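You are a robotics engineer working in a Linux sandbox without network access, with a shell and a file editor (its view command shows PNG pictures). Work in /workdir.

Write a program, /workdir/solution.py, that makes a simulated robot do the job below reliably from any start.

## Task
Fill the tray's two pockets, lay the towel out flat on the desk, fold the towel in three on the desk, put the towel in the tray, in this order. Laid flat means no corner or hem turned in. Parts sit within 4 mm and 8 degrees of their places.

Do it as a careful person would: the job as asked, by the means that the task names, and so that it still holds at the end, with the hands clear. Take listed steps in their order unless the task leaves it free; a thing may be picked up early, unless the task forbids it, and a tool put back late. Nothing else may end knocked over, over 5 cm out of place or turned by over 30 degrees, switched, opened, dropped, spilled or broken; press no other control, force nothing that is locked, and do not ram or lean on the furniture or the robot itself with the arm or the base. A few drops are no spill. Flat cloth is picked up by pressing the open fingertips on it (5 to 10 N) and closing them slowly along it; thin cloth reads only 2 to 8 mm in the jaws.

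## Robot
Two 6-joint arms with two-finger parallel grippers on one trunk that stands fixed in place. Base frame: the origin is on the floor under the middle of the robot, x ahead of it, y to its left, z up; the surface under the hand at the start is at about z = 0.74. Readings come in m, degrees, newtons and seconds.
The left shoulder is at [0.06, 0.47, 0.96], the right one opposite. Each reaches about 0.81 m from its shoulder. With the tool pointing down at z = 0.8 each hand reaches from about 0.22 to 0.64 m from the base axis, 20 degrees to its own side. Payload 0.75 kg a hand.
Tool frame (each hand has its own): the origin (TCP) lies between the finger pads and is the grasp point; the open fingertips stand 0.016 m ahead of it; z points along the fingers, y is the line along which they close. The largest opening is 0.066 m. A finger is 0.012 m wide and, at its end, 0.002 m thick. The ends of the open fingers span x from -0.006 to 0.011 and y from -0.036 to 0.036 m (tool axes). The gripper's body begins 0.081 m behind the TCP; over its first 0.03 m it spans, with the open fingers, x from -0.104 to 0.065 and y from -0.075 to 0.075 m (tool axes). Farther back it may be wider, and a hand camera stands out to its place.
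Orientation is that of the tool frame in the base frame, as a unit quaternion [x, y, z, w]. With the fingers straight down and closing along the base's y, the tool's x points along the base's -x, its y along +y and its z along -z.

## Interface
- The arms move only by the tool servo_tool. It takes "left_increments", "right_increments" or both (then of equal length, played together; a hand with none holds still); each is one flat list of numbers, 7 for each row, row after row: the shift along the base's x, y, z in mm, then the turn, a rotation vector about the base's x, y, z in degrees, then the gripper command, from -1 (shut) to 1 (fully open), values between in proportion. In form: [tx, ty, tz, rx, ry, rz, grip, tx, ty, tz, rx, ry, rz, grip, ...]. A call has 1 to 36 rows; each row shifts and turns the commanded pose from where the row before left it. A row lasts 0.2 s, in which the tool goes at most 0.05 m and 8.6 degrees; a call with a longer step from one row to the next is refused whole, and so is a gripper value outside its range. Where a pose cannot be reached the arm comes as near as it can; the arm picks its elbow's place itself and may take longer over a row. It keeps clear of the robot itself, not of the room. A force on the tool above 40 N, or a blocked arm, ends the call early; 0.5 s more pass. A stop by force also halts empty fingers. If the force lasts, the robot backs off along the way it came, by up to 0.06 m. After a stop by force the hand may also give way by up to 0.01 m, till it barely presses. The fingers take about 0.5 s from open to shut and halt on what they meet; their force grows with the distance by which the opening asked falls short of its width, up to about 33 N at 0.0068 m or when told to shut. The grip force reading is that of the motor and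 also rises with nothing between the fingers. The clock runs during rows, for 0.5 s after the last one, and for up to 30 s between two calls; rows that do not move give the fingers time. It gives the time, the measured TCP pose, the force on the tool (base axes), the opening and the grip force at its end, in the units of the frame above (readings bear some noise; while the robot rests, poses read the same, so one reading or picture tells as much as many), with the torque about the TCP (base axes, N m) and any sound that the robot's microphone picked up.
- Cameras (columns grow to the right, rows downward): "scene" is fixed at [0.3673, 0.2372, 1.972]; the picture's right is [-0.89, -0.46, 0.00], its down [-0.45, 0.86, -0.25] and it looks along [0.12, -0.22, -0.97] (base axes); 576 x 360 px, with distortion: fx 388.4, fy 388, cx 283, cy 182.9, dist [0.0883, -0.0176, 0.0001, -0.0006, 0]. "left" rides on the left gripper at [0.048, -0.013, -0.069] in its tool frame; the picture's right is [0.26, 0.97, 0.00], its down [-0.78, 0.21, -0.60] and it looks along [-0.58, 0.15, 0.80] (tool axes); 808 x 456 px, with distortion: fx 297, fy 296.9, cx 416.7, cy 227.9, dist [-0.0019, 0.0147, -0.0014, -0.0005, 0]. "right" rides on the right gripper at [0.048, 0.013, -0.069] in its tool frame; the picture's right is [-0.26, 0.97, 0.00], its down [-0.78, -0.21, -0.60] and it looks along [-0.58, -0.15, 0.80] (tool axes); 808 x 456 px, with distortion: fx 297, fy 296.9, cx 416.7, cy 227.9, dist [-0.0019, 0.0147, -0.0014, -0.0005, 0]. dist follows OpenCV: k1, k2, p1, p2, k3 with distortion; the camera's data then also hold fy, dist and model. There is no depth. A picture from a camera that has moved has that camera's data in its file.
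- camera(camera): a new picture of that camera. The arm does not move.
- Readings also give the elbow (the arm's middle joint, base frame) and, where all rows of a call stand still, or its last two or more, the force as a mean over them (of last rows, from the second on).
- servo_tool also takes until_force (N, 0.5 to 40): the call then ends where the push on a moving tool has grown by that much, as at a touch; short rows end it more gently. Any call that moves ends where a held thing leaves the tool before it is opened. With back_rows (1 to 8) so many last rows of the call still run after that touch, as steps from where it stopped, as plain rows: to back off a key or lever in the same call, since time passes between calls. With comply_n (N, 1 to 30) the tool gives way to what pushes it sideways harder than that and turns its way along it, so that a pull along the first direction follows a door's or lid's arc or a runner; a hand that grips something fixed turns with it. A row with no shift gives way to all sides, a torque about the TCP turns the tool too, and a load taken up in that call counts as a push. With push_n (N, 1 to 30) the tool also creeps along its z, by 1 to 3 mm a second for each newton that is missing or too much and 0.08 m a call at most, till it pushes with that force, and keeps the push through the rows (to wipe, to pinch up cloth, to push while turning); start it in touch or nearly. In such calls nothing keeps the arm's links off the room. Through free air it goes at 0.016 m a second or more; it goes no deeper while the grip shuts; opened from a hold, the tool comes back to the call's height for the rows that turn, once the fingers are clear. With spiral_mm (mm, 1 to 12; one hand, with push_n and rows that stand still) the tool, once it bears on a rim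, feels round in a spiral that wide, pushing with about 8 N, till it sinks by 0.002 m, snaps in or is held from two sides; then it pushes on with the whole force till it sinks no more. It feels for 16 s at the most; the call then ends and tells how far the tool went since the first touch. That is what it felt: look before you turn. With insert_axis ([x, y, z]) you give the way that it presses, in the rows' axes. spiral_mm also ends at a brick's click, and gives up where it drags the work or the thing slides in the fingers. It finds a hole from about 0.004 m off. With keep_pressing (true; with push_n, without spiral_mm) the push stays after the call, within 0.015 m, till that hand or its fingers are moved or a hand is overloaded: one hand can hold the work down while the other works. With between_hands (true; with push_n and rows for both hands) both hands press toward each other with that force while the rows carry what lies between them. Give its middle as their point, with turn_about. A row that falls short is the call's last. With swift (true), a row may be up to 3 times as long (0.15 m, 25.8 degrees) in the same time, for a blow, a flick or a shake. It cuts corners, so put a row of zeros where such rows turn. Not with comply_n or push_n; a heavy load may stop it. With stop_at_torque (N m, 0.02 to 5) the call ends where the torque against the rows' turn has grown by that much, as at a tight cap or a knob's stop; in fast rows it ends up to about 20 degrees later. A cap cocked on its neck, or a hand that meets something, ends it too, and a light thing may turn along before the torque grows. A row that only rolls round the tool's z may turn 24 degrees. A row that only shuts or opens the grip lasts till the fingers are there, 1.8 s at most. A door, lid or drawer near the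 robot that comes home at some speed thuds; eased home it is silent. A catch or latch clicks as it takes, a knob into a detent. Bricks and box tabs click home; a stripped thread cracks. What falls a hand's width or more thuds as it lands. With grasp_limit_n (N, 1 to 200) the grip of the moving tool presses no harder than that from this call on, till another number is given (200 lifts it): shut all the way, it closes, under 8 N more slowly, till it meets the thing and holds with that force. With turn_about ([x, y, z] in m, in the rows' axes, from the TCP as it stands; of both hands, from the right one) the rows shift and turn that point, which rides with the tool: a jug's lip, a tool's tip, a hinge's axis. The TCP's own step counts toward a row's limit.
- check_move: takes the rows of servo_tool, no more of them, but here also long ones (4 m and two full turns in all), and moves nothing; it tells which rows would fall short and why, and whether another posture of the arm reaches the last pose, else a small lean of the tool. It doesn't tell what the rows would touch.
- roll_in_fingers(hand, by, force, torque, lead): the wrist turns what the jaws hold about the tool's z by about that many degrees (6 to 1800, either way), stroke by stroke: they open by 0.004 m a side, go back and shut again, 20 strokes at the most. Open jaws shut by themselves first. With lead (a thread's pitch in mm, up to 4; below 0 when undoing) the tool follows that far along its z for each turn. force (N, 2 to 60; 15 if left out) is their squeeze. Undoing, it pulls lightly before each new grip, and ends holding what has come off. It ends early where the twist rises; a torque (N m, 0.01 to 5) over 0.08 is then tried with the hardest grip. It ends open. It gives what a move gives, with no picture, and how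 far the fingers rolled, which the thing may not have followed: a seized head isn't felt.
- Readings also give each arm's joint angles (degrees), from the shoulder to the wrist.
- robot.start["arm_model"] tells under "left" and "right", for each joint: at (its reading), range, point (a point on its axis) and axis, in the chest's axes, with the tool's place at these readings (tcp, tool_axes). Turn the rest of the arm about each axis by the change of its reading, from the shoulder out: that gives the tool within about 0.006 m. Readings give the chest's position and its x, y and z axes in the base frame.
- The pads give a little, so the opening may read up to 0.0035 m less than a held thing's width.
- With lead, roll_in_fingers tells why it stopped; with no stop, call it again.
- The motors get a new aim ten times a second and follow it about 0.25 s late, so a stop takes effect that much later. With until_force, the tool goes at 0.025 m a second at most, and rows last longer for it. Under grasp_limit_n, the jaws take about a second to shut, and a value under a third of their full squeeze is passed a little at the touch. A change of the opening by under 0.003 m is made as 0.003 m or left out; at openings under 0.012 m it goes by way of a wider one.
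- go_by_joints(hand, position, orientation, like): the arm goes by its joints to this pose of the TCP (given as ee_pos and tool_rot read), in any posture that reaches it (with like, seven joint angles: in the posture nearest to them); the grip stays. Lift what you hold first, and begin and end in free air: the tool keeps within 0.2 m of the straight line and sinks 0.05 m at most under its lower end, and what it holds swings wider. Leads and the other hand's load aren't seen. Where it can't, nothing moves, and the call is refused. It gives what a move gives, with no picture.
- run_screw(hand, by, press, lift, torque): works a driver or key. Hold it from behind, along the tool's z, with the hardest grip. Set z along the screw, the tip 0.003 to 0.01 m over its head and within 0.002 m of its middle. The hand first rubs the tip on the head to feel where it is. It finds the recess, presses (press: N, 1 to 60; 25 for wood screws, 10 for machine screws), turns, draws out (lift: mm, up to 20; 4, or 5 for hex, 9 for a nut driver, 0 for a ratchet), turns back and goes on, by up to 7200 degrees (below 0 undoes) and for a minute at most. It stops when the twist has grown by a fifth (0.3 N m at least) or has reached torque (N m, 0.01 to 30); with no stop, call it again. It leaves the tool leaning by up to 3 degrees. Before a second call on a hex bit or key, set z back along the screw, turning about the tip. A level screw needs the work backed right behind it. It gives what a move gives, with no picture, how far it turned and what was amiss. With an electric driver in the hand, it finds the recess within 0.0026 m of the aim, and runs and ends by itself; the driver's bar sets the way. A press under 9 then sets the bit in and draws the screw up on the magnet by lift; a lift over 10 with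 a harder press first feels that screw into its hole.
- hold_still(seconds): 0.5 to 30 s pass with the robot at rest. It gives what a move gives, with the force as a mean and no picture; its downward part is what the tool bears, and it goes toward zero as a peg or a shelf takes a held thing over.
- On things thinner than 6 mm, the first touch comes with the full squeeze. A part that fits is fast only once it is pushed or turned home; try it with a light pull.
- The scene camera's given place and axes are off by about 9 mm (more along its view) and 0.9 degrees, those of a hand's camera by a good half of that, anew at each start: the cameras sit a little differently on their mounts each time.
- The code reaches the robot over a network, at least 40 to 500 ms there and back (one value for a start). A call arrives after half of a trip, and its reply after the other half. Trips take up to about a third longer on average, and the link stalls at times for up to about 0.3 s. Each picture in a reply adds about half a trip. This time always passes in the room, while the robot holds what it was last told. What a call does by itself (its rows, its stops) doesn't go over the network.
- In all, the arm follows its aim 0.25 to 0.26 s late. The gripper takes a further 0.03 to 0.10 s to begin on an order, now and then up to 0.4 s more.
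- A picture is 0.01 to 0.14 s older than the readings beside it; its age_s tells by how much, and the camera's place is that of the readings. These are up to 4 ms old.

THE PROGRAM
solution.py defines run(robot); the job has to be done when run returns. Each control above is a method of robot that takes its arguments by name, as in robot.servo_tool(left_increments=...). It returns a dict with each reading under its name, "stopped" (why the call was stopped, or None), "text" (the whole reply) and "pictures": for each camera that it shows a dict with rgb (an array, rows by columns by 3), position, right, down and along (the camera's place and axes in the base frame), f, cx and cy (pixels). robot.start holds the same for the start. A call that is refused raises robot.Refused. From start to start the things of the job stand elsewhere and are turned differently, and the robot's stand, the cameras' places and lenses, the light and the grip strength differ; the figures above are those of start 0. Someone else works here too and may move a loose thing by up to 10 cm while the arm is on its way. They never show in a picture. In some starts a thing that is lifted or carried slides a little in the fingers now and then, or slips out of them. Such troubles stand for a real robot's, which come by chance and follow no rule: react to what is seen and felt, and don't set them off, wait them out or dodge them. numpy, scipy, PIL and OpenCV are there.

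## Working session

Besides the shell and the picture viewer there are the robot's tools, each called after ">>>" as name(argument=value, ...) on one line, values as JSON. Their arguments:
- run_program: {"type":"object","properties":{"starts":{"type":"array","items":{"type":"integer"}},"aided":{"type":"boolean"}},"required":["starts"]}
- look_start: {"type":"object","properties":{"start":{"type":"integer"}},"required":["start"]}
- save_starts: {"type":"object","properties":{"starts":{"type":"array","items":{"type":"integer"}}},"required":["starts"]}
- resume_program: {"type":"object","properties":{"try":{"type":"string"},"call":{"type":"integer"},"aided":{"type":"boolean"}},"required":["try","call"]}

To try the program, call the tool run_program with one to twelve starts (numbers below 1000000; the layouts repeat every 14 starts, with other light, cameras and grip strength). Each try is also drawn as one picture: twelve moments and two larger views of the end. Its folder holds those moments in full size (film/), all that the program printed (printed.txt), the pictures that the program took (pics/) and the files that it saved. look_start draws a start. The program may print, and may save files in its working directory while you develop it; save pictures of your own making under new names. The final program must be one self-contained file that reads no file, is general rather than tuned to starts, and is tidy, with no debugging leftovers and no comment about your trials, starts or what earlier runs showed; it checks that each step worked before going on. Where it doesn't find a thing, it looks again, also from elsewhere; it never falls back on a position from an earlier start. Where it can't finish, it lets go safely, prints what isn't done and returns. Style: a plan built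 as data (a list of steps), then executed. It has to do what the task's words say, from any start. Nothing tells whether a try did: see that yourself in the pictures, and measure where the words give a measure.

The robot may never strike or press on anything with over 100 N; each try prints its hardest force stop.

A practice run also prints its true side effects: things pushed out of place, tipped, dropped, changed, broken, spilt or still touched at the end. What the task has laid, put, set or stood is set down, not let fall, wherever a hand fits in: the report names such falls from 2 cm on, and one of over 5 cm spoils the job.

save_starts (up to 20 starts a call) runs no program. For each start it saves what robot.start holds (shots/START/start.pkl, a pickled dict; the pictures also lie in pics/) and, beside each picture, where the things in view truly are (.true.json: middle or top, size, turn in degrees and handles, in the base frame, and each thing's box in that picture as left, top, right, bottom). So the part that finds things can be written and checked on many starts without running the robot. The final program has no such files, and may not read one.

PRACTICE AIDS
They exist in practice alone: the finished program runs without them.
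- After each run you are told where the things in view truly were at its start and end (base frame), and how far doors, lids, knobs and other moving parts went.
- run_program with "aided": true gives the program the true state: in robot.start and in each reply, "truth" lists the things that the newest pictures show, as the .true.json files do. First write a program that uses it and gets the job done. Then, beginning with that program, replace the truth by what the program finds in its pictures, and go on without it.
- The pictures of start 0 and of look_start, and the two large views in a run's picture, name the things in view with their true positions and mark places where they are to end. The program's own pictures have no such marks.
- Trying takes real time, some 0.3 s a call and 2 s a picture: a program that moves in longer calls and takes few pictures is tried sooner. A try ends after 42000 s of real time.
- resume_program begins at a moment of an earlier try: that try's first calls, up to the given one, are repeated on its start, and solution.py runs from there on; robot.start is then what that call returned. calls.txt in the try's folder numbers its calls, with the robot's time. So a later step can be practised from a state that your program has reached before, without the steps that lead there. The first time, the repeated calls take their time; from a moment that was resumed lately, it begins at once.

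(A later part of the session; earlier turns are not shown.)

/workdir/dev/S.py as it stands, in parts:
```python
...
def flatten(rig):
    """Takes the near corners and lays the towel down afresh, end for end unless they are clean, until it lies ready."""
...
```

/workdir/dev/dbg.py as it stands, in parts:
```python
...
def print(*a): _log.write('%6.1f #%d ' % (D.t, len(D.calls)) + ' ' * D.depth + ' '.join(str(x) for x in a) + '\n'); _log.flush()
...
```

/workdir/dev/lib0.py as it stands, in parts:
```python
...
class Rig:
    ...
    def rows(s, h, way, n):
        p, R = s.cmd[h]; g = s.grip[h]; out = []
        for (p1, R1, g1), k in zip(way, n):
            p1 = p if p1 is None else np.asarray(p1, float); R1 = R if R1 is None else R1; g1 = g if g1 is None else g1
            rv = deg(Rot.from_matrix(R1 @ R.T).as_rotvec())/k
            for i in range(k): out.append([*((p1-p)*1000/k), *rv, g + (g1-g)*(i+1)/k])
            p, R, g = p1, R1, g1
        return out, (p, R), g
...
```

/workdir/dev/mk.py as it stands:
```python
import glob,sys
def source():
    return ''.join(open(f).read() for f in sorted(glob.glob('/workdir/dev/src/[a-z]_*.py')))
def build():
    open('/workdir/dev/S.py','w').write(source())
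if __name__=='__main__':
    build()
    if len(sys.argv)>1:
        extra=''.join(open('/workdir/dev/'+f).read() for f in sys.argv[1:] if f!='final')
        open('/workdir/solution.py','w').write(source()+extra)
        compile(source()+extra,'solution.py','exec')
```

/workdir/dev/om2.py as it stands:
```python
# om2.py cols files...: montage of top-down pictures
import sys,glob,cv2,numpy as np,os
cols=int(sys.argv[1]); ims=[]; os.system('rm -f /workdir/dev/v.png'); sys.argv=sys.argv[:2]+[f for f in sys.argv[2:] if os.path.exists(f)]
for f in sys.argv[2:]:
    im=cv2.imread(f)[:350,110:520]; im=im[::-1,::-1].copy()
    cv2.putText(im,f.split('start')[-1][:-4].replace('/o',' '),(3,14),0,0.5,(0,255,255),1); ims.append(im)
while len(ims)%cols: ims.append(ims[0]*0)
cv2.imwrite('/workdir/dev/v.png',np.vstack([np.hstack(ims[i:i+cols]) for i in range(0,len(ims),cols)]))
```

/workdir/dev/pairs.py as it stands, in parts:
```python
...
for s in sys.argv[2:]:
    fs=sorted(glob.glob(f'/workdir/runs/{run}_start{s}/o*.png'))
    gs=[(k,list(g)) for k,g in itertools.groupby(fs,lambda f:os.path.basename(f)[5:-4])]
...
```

View /workdir/dev/v.png

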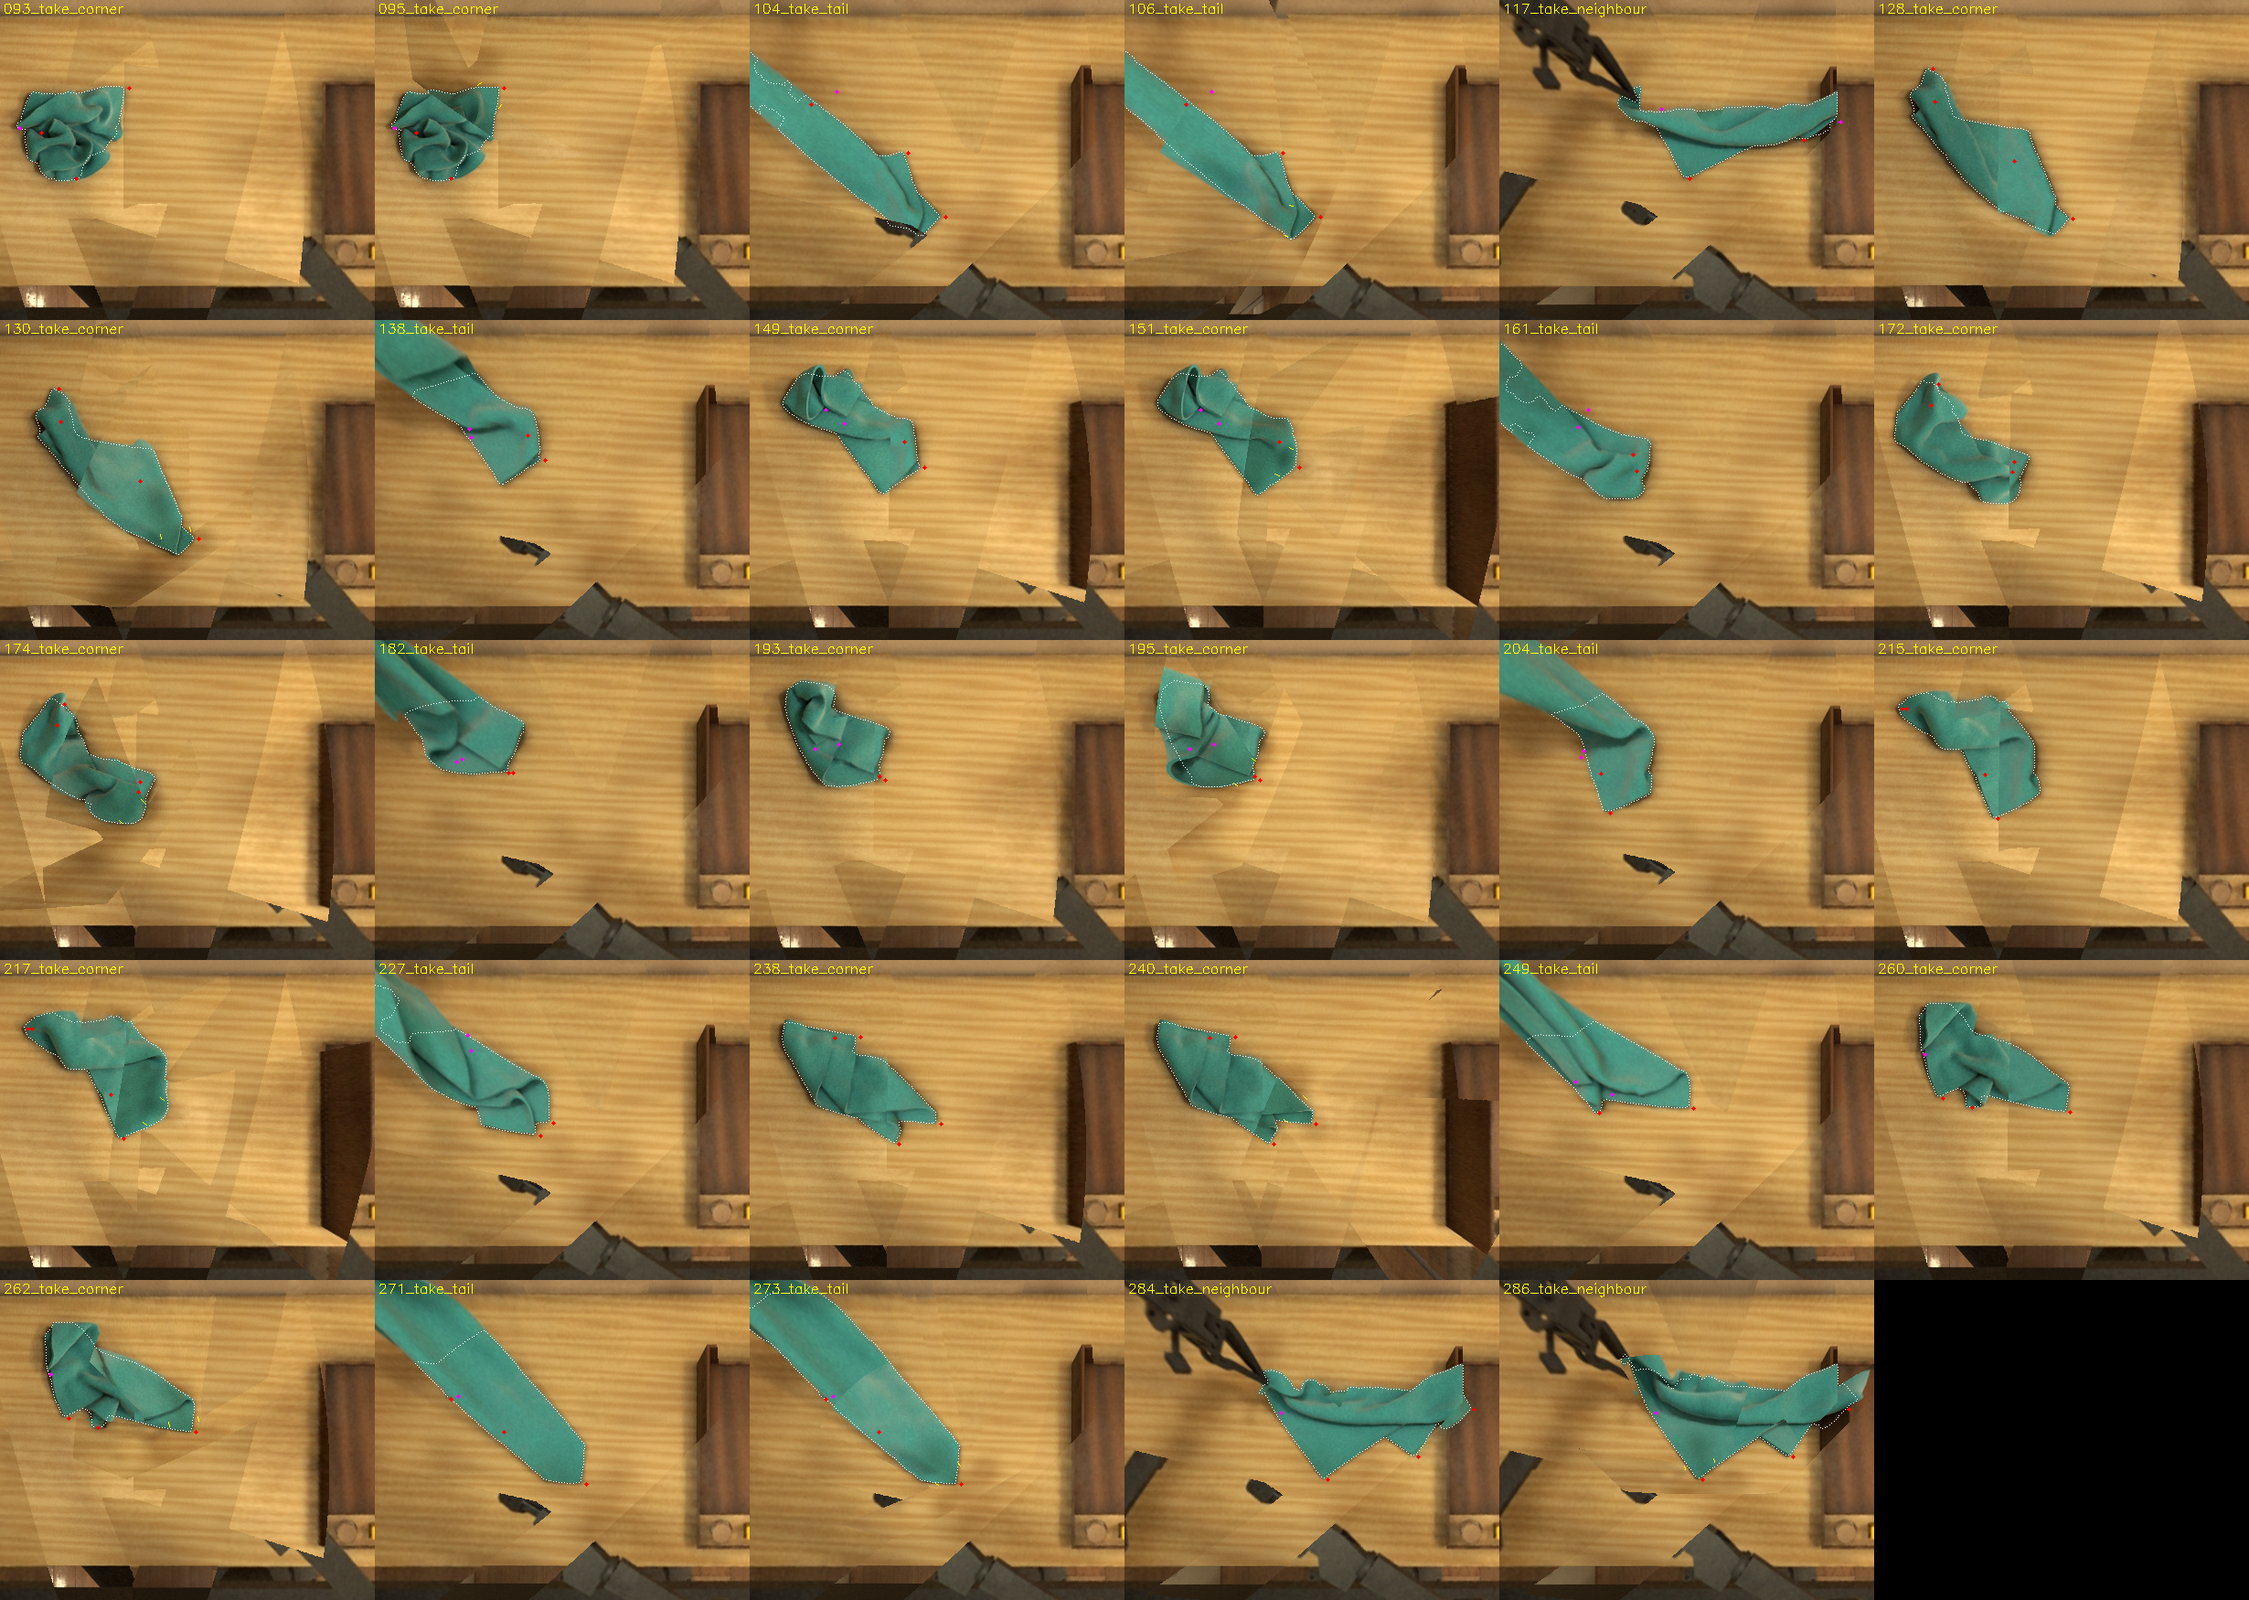

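```bash
cd /workdir && cat > dev/first.py <<'E'
# first.py run starts...: first attempt: corner, tail (last), neighbour (first), flatten(first)
import sys,glob,cv2,numpy as np,os,itertools
run=sys.argv[1]; rows=[]
def load(f,s):
    im=cv2.imread(f)[20:330,130:500]; im=im[::-1,::-1].copy(); im=cv2.resize(im,None,fx=0.85,fy=0.85,interpolation=cv2.INTER_AREA)
    cv2.putText(im,s+' '+os.path.basename(f)[1:-4].replace('take_',''),(3,14),0,0.5,(0,255,255),1); return im
for s in sys.argv[2:]:
    fs=sorted(glob.glob(f'/workdir/runs/{run}_start{s}/o*.png'))
    gs=[(k,list(g)) for k,g in itertools.groupby(fs,lambda f:os.path.basename(f)[5:-4])]
    rows.append(np.hstack([load(gs[0][1][-1],s),load(gs[1][1][-1],s),load(gs[2][1][0],s)]))
if len(rows)%2: rows.append(rows[0]*0)
cv2.imwrite('/workdir/dev/v.png',np.vstack([np.hstack(rows[i:i+2]) for i in range(0,len(rows),2)]))
E
python3 dev/first.py 017 57 58 59 60 61 62 63 64 65 66 67 68; which gcc g++ cc clang tcc rustc go; python3 -c "import mujoco" ; python3 -c "import numba"; pip list 2>/dev/null | head -40
```

```text
which: no gcc in (/usr/local/sbin:/usr/local/bin:/usr/sbin:/usr/bin:/sbin:/bin)
which: no g++ in (/usr/local/sbin:/usr/local/bin:/usr/sbin:/usr/bin:/sbin:/bin)
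which: no cc in (/usr/local/sbin:/usr/local/bin:/usr/sbin:/usr/bin:/sbin:/bin)
which: no clang in (/usr/local/sbin:/usr/local/bin:/usr/sbin:/usr/bin:/sbin:/bin)
which: no tcc in (/usr/local/sbin:/usr/local/bin:/usr/sbin:/usr/bin:/sbin:/bin)
which: no rustc in (/usr/local/sbin:/usr/local/bin:/usr/sbin:/usr/bin:/sbin:/bin)
which: no go in (/usr/local/sbin:/usr/local/bin:/usr/sbin:/usr/bin:/sbin:/bin)
Traceback (most recent call last):
  File "<string>", line 1, in <module>
    import numba
ModuleNotFoundError: No module named 'numba'
```

View /workdir/dev/v.png

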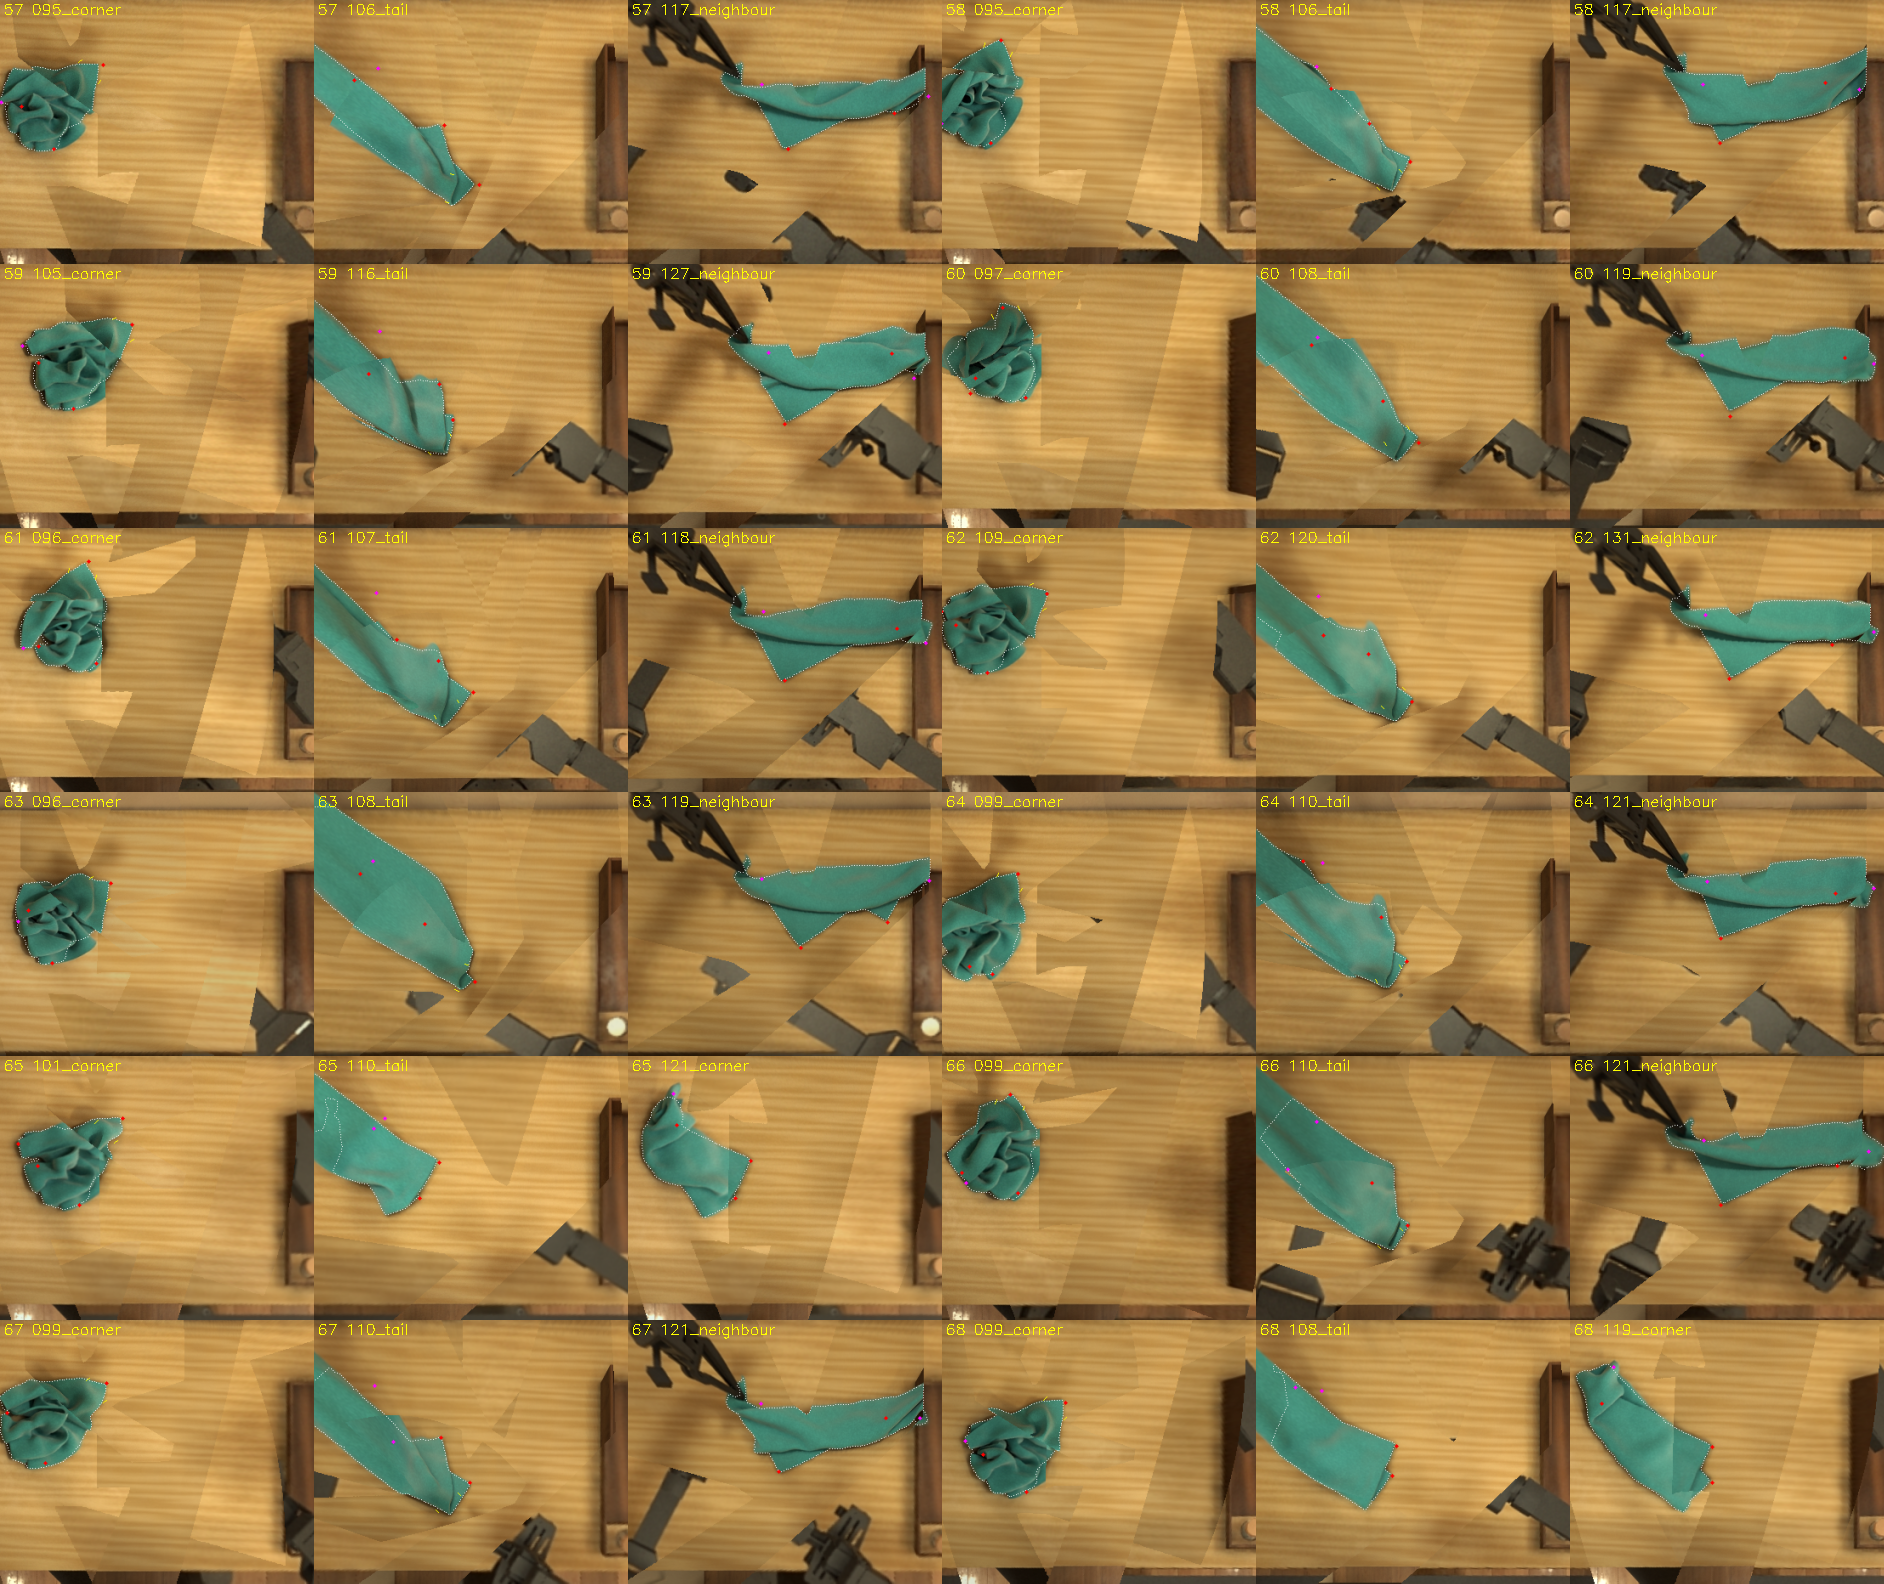

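```bash
cd /workdir && python3 -c "import mujoco; print(mujoco.__version__)"; cat dev/rp.py; grep -n "take_neighbour" -A12 runs/017_start57/log.txt | head -30 | cut -c1-330
```

```text
3.10.0
# replay helpers: recorded calls + pictures of a run
import pickle,glob,json,cv2,numpy as np,sys,os,copy
sys.path.insert(0,'/workdir/dev')
import mk; mk.build()
from S import *
import S
np.set_printoptions(precision=3,suppress=True,linewidth=200)
class Rec:
    def __init__(s,run):
        s.dir='/workdir/runs/'+run; L=pickle.load(open(s.dir+'/log.pkl','rb')); s.calls=L['calls']; s.views=L['views']
        files=sorted(glob.glob(s.dir+'/pics/*.png'),key=lambda f:int(os.path.basename(f).split('_')[0]))
        s.start=dict(L['start']); s.start['pictures']={}
        for f in files[:3]:
            n=f[:-4].split('_')[-1]; p=json.load(open(f[:-4]+'.json')); p['rgb']=cv2.imread(f)[...,::-1]; s.start['pictures'][n]=p
        s.files=dict(zip([k for k,c in enumerate(s.calls) if c[0]=='camera'],files[3:])); s.k=0
    class Refused(Exception): pass
    def reply(s,k):
        r=dict(s.calls[k][2])
        if k in s.files:
            n=s.calls[k][1]['camera']; assert n in s.files[k]
            r['pictures']={n:dict(r['pictures'][n],rgb=cv2.imread(s.files[k])[...,::-1])}
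        return r
    def next(s,name):
        assert s.calls[s.k][0]==name,(s.k,name); s.k+=1; return s.reply(s.k-1)
    def servo_tool(s,**k): return s.next('servo_tool')
    def camera(s,**k): return s.next('camera')
    def hold_still(s,**k): return s.next('hold_still')
    def model_at(s,v):
        m=Model(s.start); m.state=v['state'].copy(); m.cov=v['cov'].astype(float); m.cov=(m.cov+m.cov.T)/2+1e-11*np.eye(len(m.cov)); m.gain=dict(v['gain']); return m
    def view(s,call,m=None):
        "view whose camera call has number `call` (1-based, as in log.txt)"
        v=next(v for v in s.views if v['call']==call); m=m or s.model_at(v)
        return m,m.view(v["name"],s.reply(call-1)["pictures"][v["name"]],*((v["arms"][v["name"]][1],v["width"]) if v["name"] in HANDS else ()))
    def truth(s,call,name): return next((t for t in s.calls[call-1][2].get('truth') or [] if name in t['name']),None)
57: 192.5 #109 > take_neighbour 
58- 197.3 #111  held at {'left': ([0.273, 0.132, 1.157], 0.0042), 'right': ([0.273, -0.235, 1.169], 0.0076)} TOWEL open 0.15 top 1.187 [[0.246, -0.299, 1.144], [0.283, -0.205, 1.031], [0.292, 0.104, 1.143], [0.259, 0.06, 0.952]]
59- 206.0 #117  outline ['right', 'scene'] area 0.36 c [ 0.547 -0.026] L [220.  84.] W [471. 332.] stray 35 guess 3 flat False corners (444,76 a91 b6) (545,-240 a101 b17) (617,212 a120 b2) (627,-259 a46 b20)
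60- 206.0 #117      TOWEL open 0.32 top 0.812 [[0.561, -0.269, 0.761], [0.523, -0.189, 0.743], [0.59, 0.125, 0.794], [0.437, 0.062, 0.745]]
61- 206.0 #117 Could not take a neighbouring corner: the towel offers no hold where one is needed.
62- 206.0 #117 > free_hands 
63- 207.6 #118  > lay_aside  left
64- 224.4 #124 > take_corner 
65- 228.1 #128  outline ['left', 'right', 'scene'] area 0.43 c [0.484 0.227] L [109.  46.] W [446. 401.] stray 67 guess 2 flat False corners (573,395 a117 b14) (318,85 a36 b64) (677,361 a57 b22) (352,55 a68 b12)
66- 228.1 #128      TOWEL open 0.45 top 0.774 [[0.351, 0.043, 0.743], [0.477, 0.171, 0.743], [0.678, 0.35, 0.743], [0.607, 0.346, 0.743]]
67- 233.4 #130  outline ['left', 'right', 'scene', 'left'] area 0.43 c [0.482 0.226] L [110.  48.] W [445. 400.] stray 67 guess 1 flat False corners (573,395 a118 b14) (317,88 a42 b50) (677,361 a51 b24) (353,56 a74 b10)
68- 233.4 #130      TOWEL open 0.45 top 0.774 [[0.351, 0.043, 0.743], [0.477, 0.171, 0.743], [0.678, 0.35, 0.743], [0.607, 0.346, 0.743]]
69- 236.4 #131  pressed left [ 0.368  0.096  0.756 15.132  0.     0.   ] deeper 0.0 miss [-2.4  1.6  4.5] F [-5.3, 6.6, 13.8]
--
156: 607.0 #276 > take_neighbour 
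157- 611.9 #278  held at {'left': ([0.277, 0.135, 1.154], 0.0055), 'right': ([0.274, -0.241, 1.17], 0.0042)} TOWEL open 0.27 top 1.179 [[0.262, 0.145, 1.14], [0.222, 0.035, 0.937], [0.253, -0.269, 1.179], [0.287, -0.177, 0.933]]
158- 620.5 #284  outline ['right', 'scene'] area 0.52 c [ 0.533 -0.045] L [261. 117.] W [435. 333.] stray 52 guess 3 flat False corners (399,49 a92 b2) (525,-259 a64 b45) (628,173 a37 b47) (643,-262 a78 b1)
159- 620.5 #284      TOWEL open 0.45 top 0.806 [[0.537, 0.136, 0.793], [0.392, 0.034, 0.743], [0.545, -0.287, 0.748], [0.441, -0.164, 0.744]]
160- 623.7 #286  outline ['right', 'scene', 'right'] area 0.56 c [ 0.537 -0.044] L [304.  90.] W [467. 390.] stray 63 guess 3 flat False corners (402,52 a93 b2) (564,-303 a85 b6) (664,206 a53 b3) (644,-260 a123 b0)
161- 623.7 #286      TOWEL open 0.45 top 0.806 [[0.537, 0.136, 0.794], [0.392, 0.034, 0.743], [0.545, -0.287, 0.748], [0.441, -0.164, 0.744]]
162- 627.6 #288  pressed right [ 0.427  0.04   0.753 14.087 13.579  3.408] deeper 3.5 miss [5.3 1.5 8.2] F [-4.2, -6.5, 9.1]
163- 637.3 #289  shut True right w 5.3 span 0.166
164- 637.3 #289 > spread 
165- 637.3 #289  > lay_away  0.166
166- 643.0 #290   < stretch  = 0.155 asked 0.166 F [ 1.   2.9 -1. ] [4.9 2.1 6.4] w 4.6 4.9 [0.0s]
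167- 648.5 #292 > flatten 
168- 650.8 #293 Traceback (most recent call last):
```

```bash
cd /workdir && for s in 61 63; do grep -A40 "> stow" runs/017_start$s/log.txt | grep -v "outline\|settle" | head -32 | cut -c1-300; echo; done; python3 dev/om2.py 5 $(ls runs/017_start61/o*.png | awk -F/ '{n=substr($3,2,3)+0; if (n>=128 && n<=214) print}') $(ls runs/017_start63/o*.png | awk -F/ '{n=substr($3,2,3)+0; if (n>=190 && n<=232) print}')
```

```text
 353.1 #185 > stow 
 364.6 #188  < refit_tray  right = True tray [ 0.445 -0.329  0.086] desk [[ 0.201 -0.479]
 [ 0.796  0.512]] TRUE ([0.445, -0.335, 0.757], -90.0) [0.2s]
 369.2 #190      TOWEL open 0.35 top 0.77 [[0.271, -0.146, 0.766], [0.267, 0.127, 0.77], [0.398, 0.13, 0.752], [0.387, -0.14, 0.763]]
 377.5 #195  pressed right [ 0.342 -0.129  0.756  0.445 -0.023  3.   ] deeper 8.6 miss [ 0.9 -0.6  4.3] F [-2.2, -3.1, 11.8]
 380.9 #196  shut True right w 11.4 span 0.661
 383.6 #198  held at {'left': ([0.259, 0.48, 1.086], 0.066), 'right': ([0.338, -0.143, 1.091], 0.0114)} TOWEL open 0.12 top 1.098 [[0.267, -0.165, 1.09], [0.3, -0.104, 0.829], [0.423, -0.124, 0.822], [0.341, -0.192, 1.062]]
 388.1 #200  < hanging_offsets  = [0.003 0.024]  [0.1s]
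 394.9 #202  held at {'left': ([0.33, 0.141, 1.041], 0.066), 'right': ([0.343, -0.355, 1.097], 0.0108)} TOWEL open 0.12 top 1.102 [[0.355, -0.43, 1.086], [0.324, -0.365, 0.827], [0.339, -0.249, 0.749], [0.385, -0.294, 0.805]]
 399.8 #204  held at {'left': ([0.33, 0.141, 1.041], 0.066), 'right': ([0.549, -0.334, 0.78], 0.0108)} TOWEL open 0.3 top 0.797 [[0.585, -0.371, 0.766], [0.333, -0.389, 0.778], [0.338, -0.249, 0.75], [0.394, -0.326, 0.753]]
 409.0 #207   < refit_tray  right = True tray [ 0.445 -0.329  0.125] desk [[ 0.201 -0.479]
 [ 0.797  0.512]] TRUE ([0.445, -0.335, 0.757], -90.0) [0.1s]
 409.0 #208       TOWEL open 0.34 top 0.797 [[0.595, -0.399, 0.748], [0.333, -0.389, 0.778], [0.338, -0.249, 0.749], [0.394, -0.326, 0.753]]
 409.0 #208  < lies_in_tray  = False rim [-0.163 -0.097] [0.157 0.085] TRUE [[0.15, -0.064], [0.151, 0.017], [-0.126, 0.076], [-0.135, -0.049]] [0.5s]
 409.0 #208 Could not lay the towel into the tray: the towel does not lie neatly within the tray.
 409.0 #208 > free_hands 
 412.6 #210 > check_folds 
 418.6 #214      TOWEL open 0.34 top 0.797 [[0.595, -0.399, 0.748], [0.333, -0.389, 0.778], [0.338, -0.249, 0.749], [0.394, -0.326, 0.753]]
 418.6 #214 Could not see that the towel is folded in three: the folds are askew.
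 418.6 #214 > free_hands 
 422.6 #216 > take_corner 
 424.1 #220      TOWEL open 0.34 top 0.797 [[0.595, -0.399, 0.748], [0.333, -0.389, 0.778], [0.338, -0.249, 0.749], [0.394, -0.326, 0.753]]
 424.1 #220  > haul  
 441.3 #228   pressed right [ 0.439 -0.336  0.765 19.509  0.     0.   ] deeper 10.1 miss [0.7 1.1 4.2] F [-2.7, -0.1, 10.3]
 443.9 #229   STOPPED stopped in row 4 (right hand): the held thing left the tool; the commanded pose is now the measured one
 447.6 #231   shut False right w 30.1 span 0.871
 451.6 #235      TOWEL open 0.31 top 0.796 [[0.589, -0.404, 0.748], [0.332, -0.398, 0.78], [0.346, -0.252, 0.748], [0.397, -0.331, 0.754]]
 451.6 #235  > haul  
 464.0 #240   pressed right [ 0.441 -0.338  0.772 63.605  0.     0.   ] deeper 3.0 miss [ 2.  -0.7  2.4] F [-0.9, 0.0, 9.8]
 468.0 #241   shut True right w 10.6 span 0.880
 468.0 #241   > lay_aside  right
 484.2 #248      TOWEL open 0.23 top 0.801 [[0.663, -0.181, 0.744], [0.551, -0.155, 0.776], [0.543, -0.125, 0.745], [0.6, -0.173, 0.748]]

 338.2 #198 > stow 
 348.7 #201  < refit_tray  right = True tray [ 0.398 -0.331  0.039] desk [[ 0.155 -0.48 ]
 [ 0.75   0.51 ]] TRUE ([0.395, -0.335, 0.757], -90.0) [0.2s]
 353.0 #203      TOWEL open 0.34 top 0.766 [[0.394, -0.141, 0.753], [0.391, 0.13, 0.76], [0.266, 0.127, 0.766], [0.268, -0.146, 0.762]]
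 360.0 #208  pressed right [ 0.346 -0.128  0.757  1.107 -0.058  2.999] deeper 7.8 miss [-0.3  0.1  4.1] F [-3.0, -2.9, 13.2]
 363.1 #209  shut True right w 9.9 span 0.657
 365.8 #211  held at {'left': ([0.261, 0.475, 1.086], 0.0654), 'right': ([0.337, -0.143, 1.094], 0.0099)} TOWEL open 0.11 top 1.102 [[0.34, -0.186, 1.081], [0.368, -0.099, 0.825], [0.254, -0.153, 0.841], [0.273, -0.18, 1.096]]
 369.7 #213  < hanging_offsets  = [-0.008 -0.001]  [0.1s]
 375.8 #215  held at {'left': ([0.329, 0.142, 1.044], 0.0654), 'right': ([0.293, -0.331, 1.095], 0.0103)} TOWEL open 0.12 top 1.105 [[0.33, -0.321, 1.082], [0.236, -0.286, 0.826], [0.285, -0.395, 0.833], [0.318, -0.395, 1.104]]
 380.2 #217  held at {'left': ([0.329, 0.142, 1.044], 0.0654), 'right': ([0.505, -0.323, 0.779], 0.0103)} TOWEL open 0.37 top 0.795 [[0.529, -0.277, 0.776], [0.265, -0.276, 0.77], [0.281, -0.407, 0.749], [0.527, -0.386, 0.795]]
 388.9 #220   < refit_tray  right = True tray [ 0.399 -0.331  0.066] desk [[ 0.155 -0.48 ]
 [ 0.75   0.51 ]] TRUE ([0.395, -0.335, 0.757], -90.0) [0.1s]
 388.9 #221       TOWEL open 0.38 top 0.775 [[0.537, -0.271, 0.755], [0.265, -0.276, 0.77], [0.281, -0.407, 0.749], [0.548, -0.395, 0.754]]
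 388.9 #221  < lies_in_tray  = False rim [-0.132 -0.069] [0.161 0.1  ] TRUE [[-0.114, -0.072], [0.153, -0.06], [0.151, 0.09], [-0.125, 0.082]] [0.5s]
 388.9 #221 Could not lay the towel into the tray: the towel does not lie neatly within the tray.
 388.9 #221 > free_hands 
 391.9 #223 > check_folds 
 397.7 #227      TOWEL open 0.38 top 0.775 [[0.537, -0.271, 0.755], [0.265, -0.276, 0.77], [0.281, -0.407, 0.749], [0.548, -0.395, 0.754]]
 397.7 #227 > stow 
 408.1 #230  < refit_tray  right = True tray [ 0.398 -0.331  0.096] desk [[ 0.155 -0.48 ]
 [ 0.75   0.51 ]] TRUE ([0.395, -0.335, 0.757], -90.0) [0.2s]
 414.8 #232      TOWEL open 0.38 top 0.775 [[0.537, -0.271, 0.755], [0.265, -0.276, 0.77], [0.281, -0.407, 0.749], [0.548, -0.395, 0.754]]
 419.6 #235  pressed right [ 0.541 -0.302  0.761 93.02  -2.996 -0.158] deeper 3.1 miss [-3.2 -0.   4.8] F [-5.0, -2.3, 12.4]
 422.6 #236  shut True right w 10.3 span 0.875
 427.8 #238  held at {'left': ([0.257, 0.478, 1.089], 0.0654), 'right': ([0.338, -0.147, 1.095], 0.0042)} TOWEL open 0.11 top 1.101 [[0.339, -0.171, 1.084], [0.36, -0.123, 0.817], [0.278, -0.206, 0.838], [0.267, -0.11, 1.089]]
 431.7 #240 Could not lay the towel into the tray: the folded towel does not hang from the hand.
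 431.7 #240 > free_hands 
 432.8 #241  > lay_aside  right
 450.5 #247 > check_folds 
 454.1 #251      TOWEL open 0.23 top 0.803 [[0.678, -0.235, 0.778], [0.588, -0.059, 0.752], [0.515, -0.162, 0.743], [0.56, -0.224, 0.779]]
 454.1 #251 Could not see that the towel is folded in three: the folds are askew.
 454.1 #251 > free_hands 
```

View /workdir/dev/v.png

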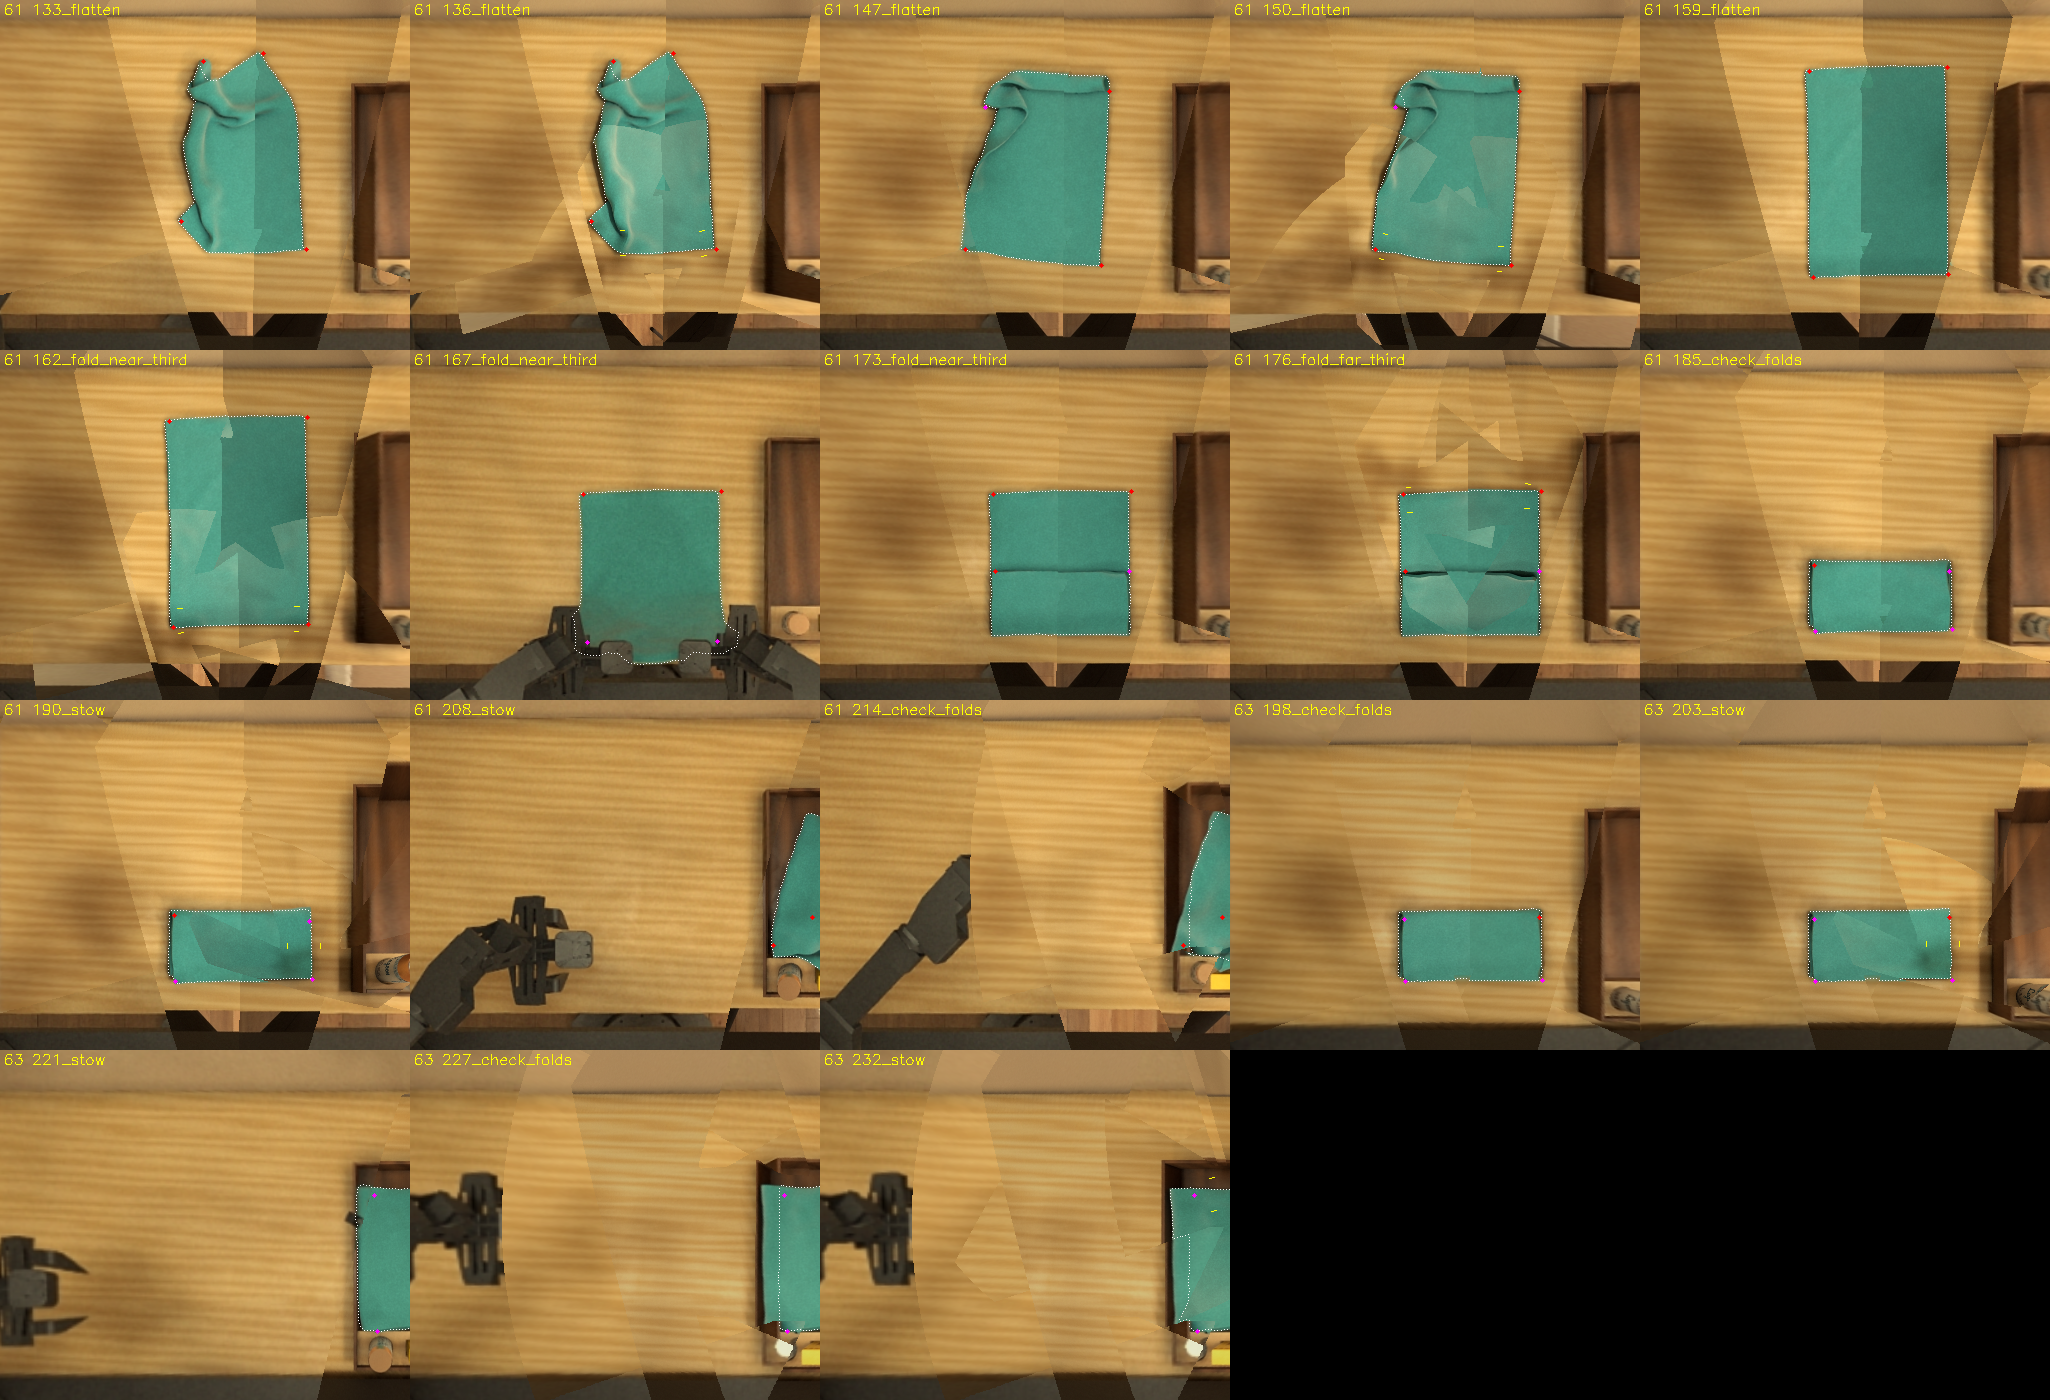

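```bash
cd /workdir && cat > dev/pc.py <<'E'
# pc.py run cols scale calls... : pictures by call number (log.txt numbering); run may change inline as @run
import sys,pickle,glob,os,cv2,numpy as np
args=sys.argv[1:]; run=args[0]; cols=int(args[1]); sc=float(args[2]); ims=[]
def files(run):
    d='/workdir/runs/'+run; L=pickle.load(open(d+'/log.pkl','rb'))
    fs=sorted(glob.glob(d+'/pics/*.png'),key=lambda f:int(os.path.basename(f).split('_')[0]))
    return dict(zip([k+1 for k,c in enumerate(L['calls']) if c[0]=='camera'],fs[3:]))
F=files(run)
for a in args[3:]:
    if a[0]=='@': run=a[1:]; F=files(run); continue
    for k in ([int(a)] if '-' not in a else [k for k in F if int(a.split('-')[0])<=k<=int(a.split('-')[1])]):
        im=cv2.resize(cv2.imread(F[k]),(int(808*sc),int(456*sc))); cv2.putText(im,'%s #%d %s'%(run[-7:],k,F[k].split('_')[-1][:-4]),(3,14),0,0.5,(0,255,255),1); ims.append(im)
while len(ims)%cols: ims.append(ims[0]*0)
cv2.imwrite('/workdir/dev/v.png',np.vstack([np.hstack(ims[i:i+cols]) for i in range(0,len(ims),cols)]))
E
python3 dev/pc.py 017_start61 3 0.9 190 200 207 106-107 117 @017_start63 213 220 240
```

```text
(no output)
```

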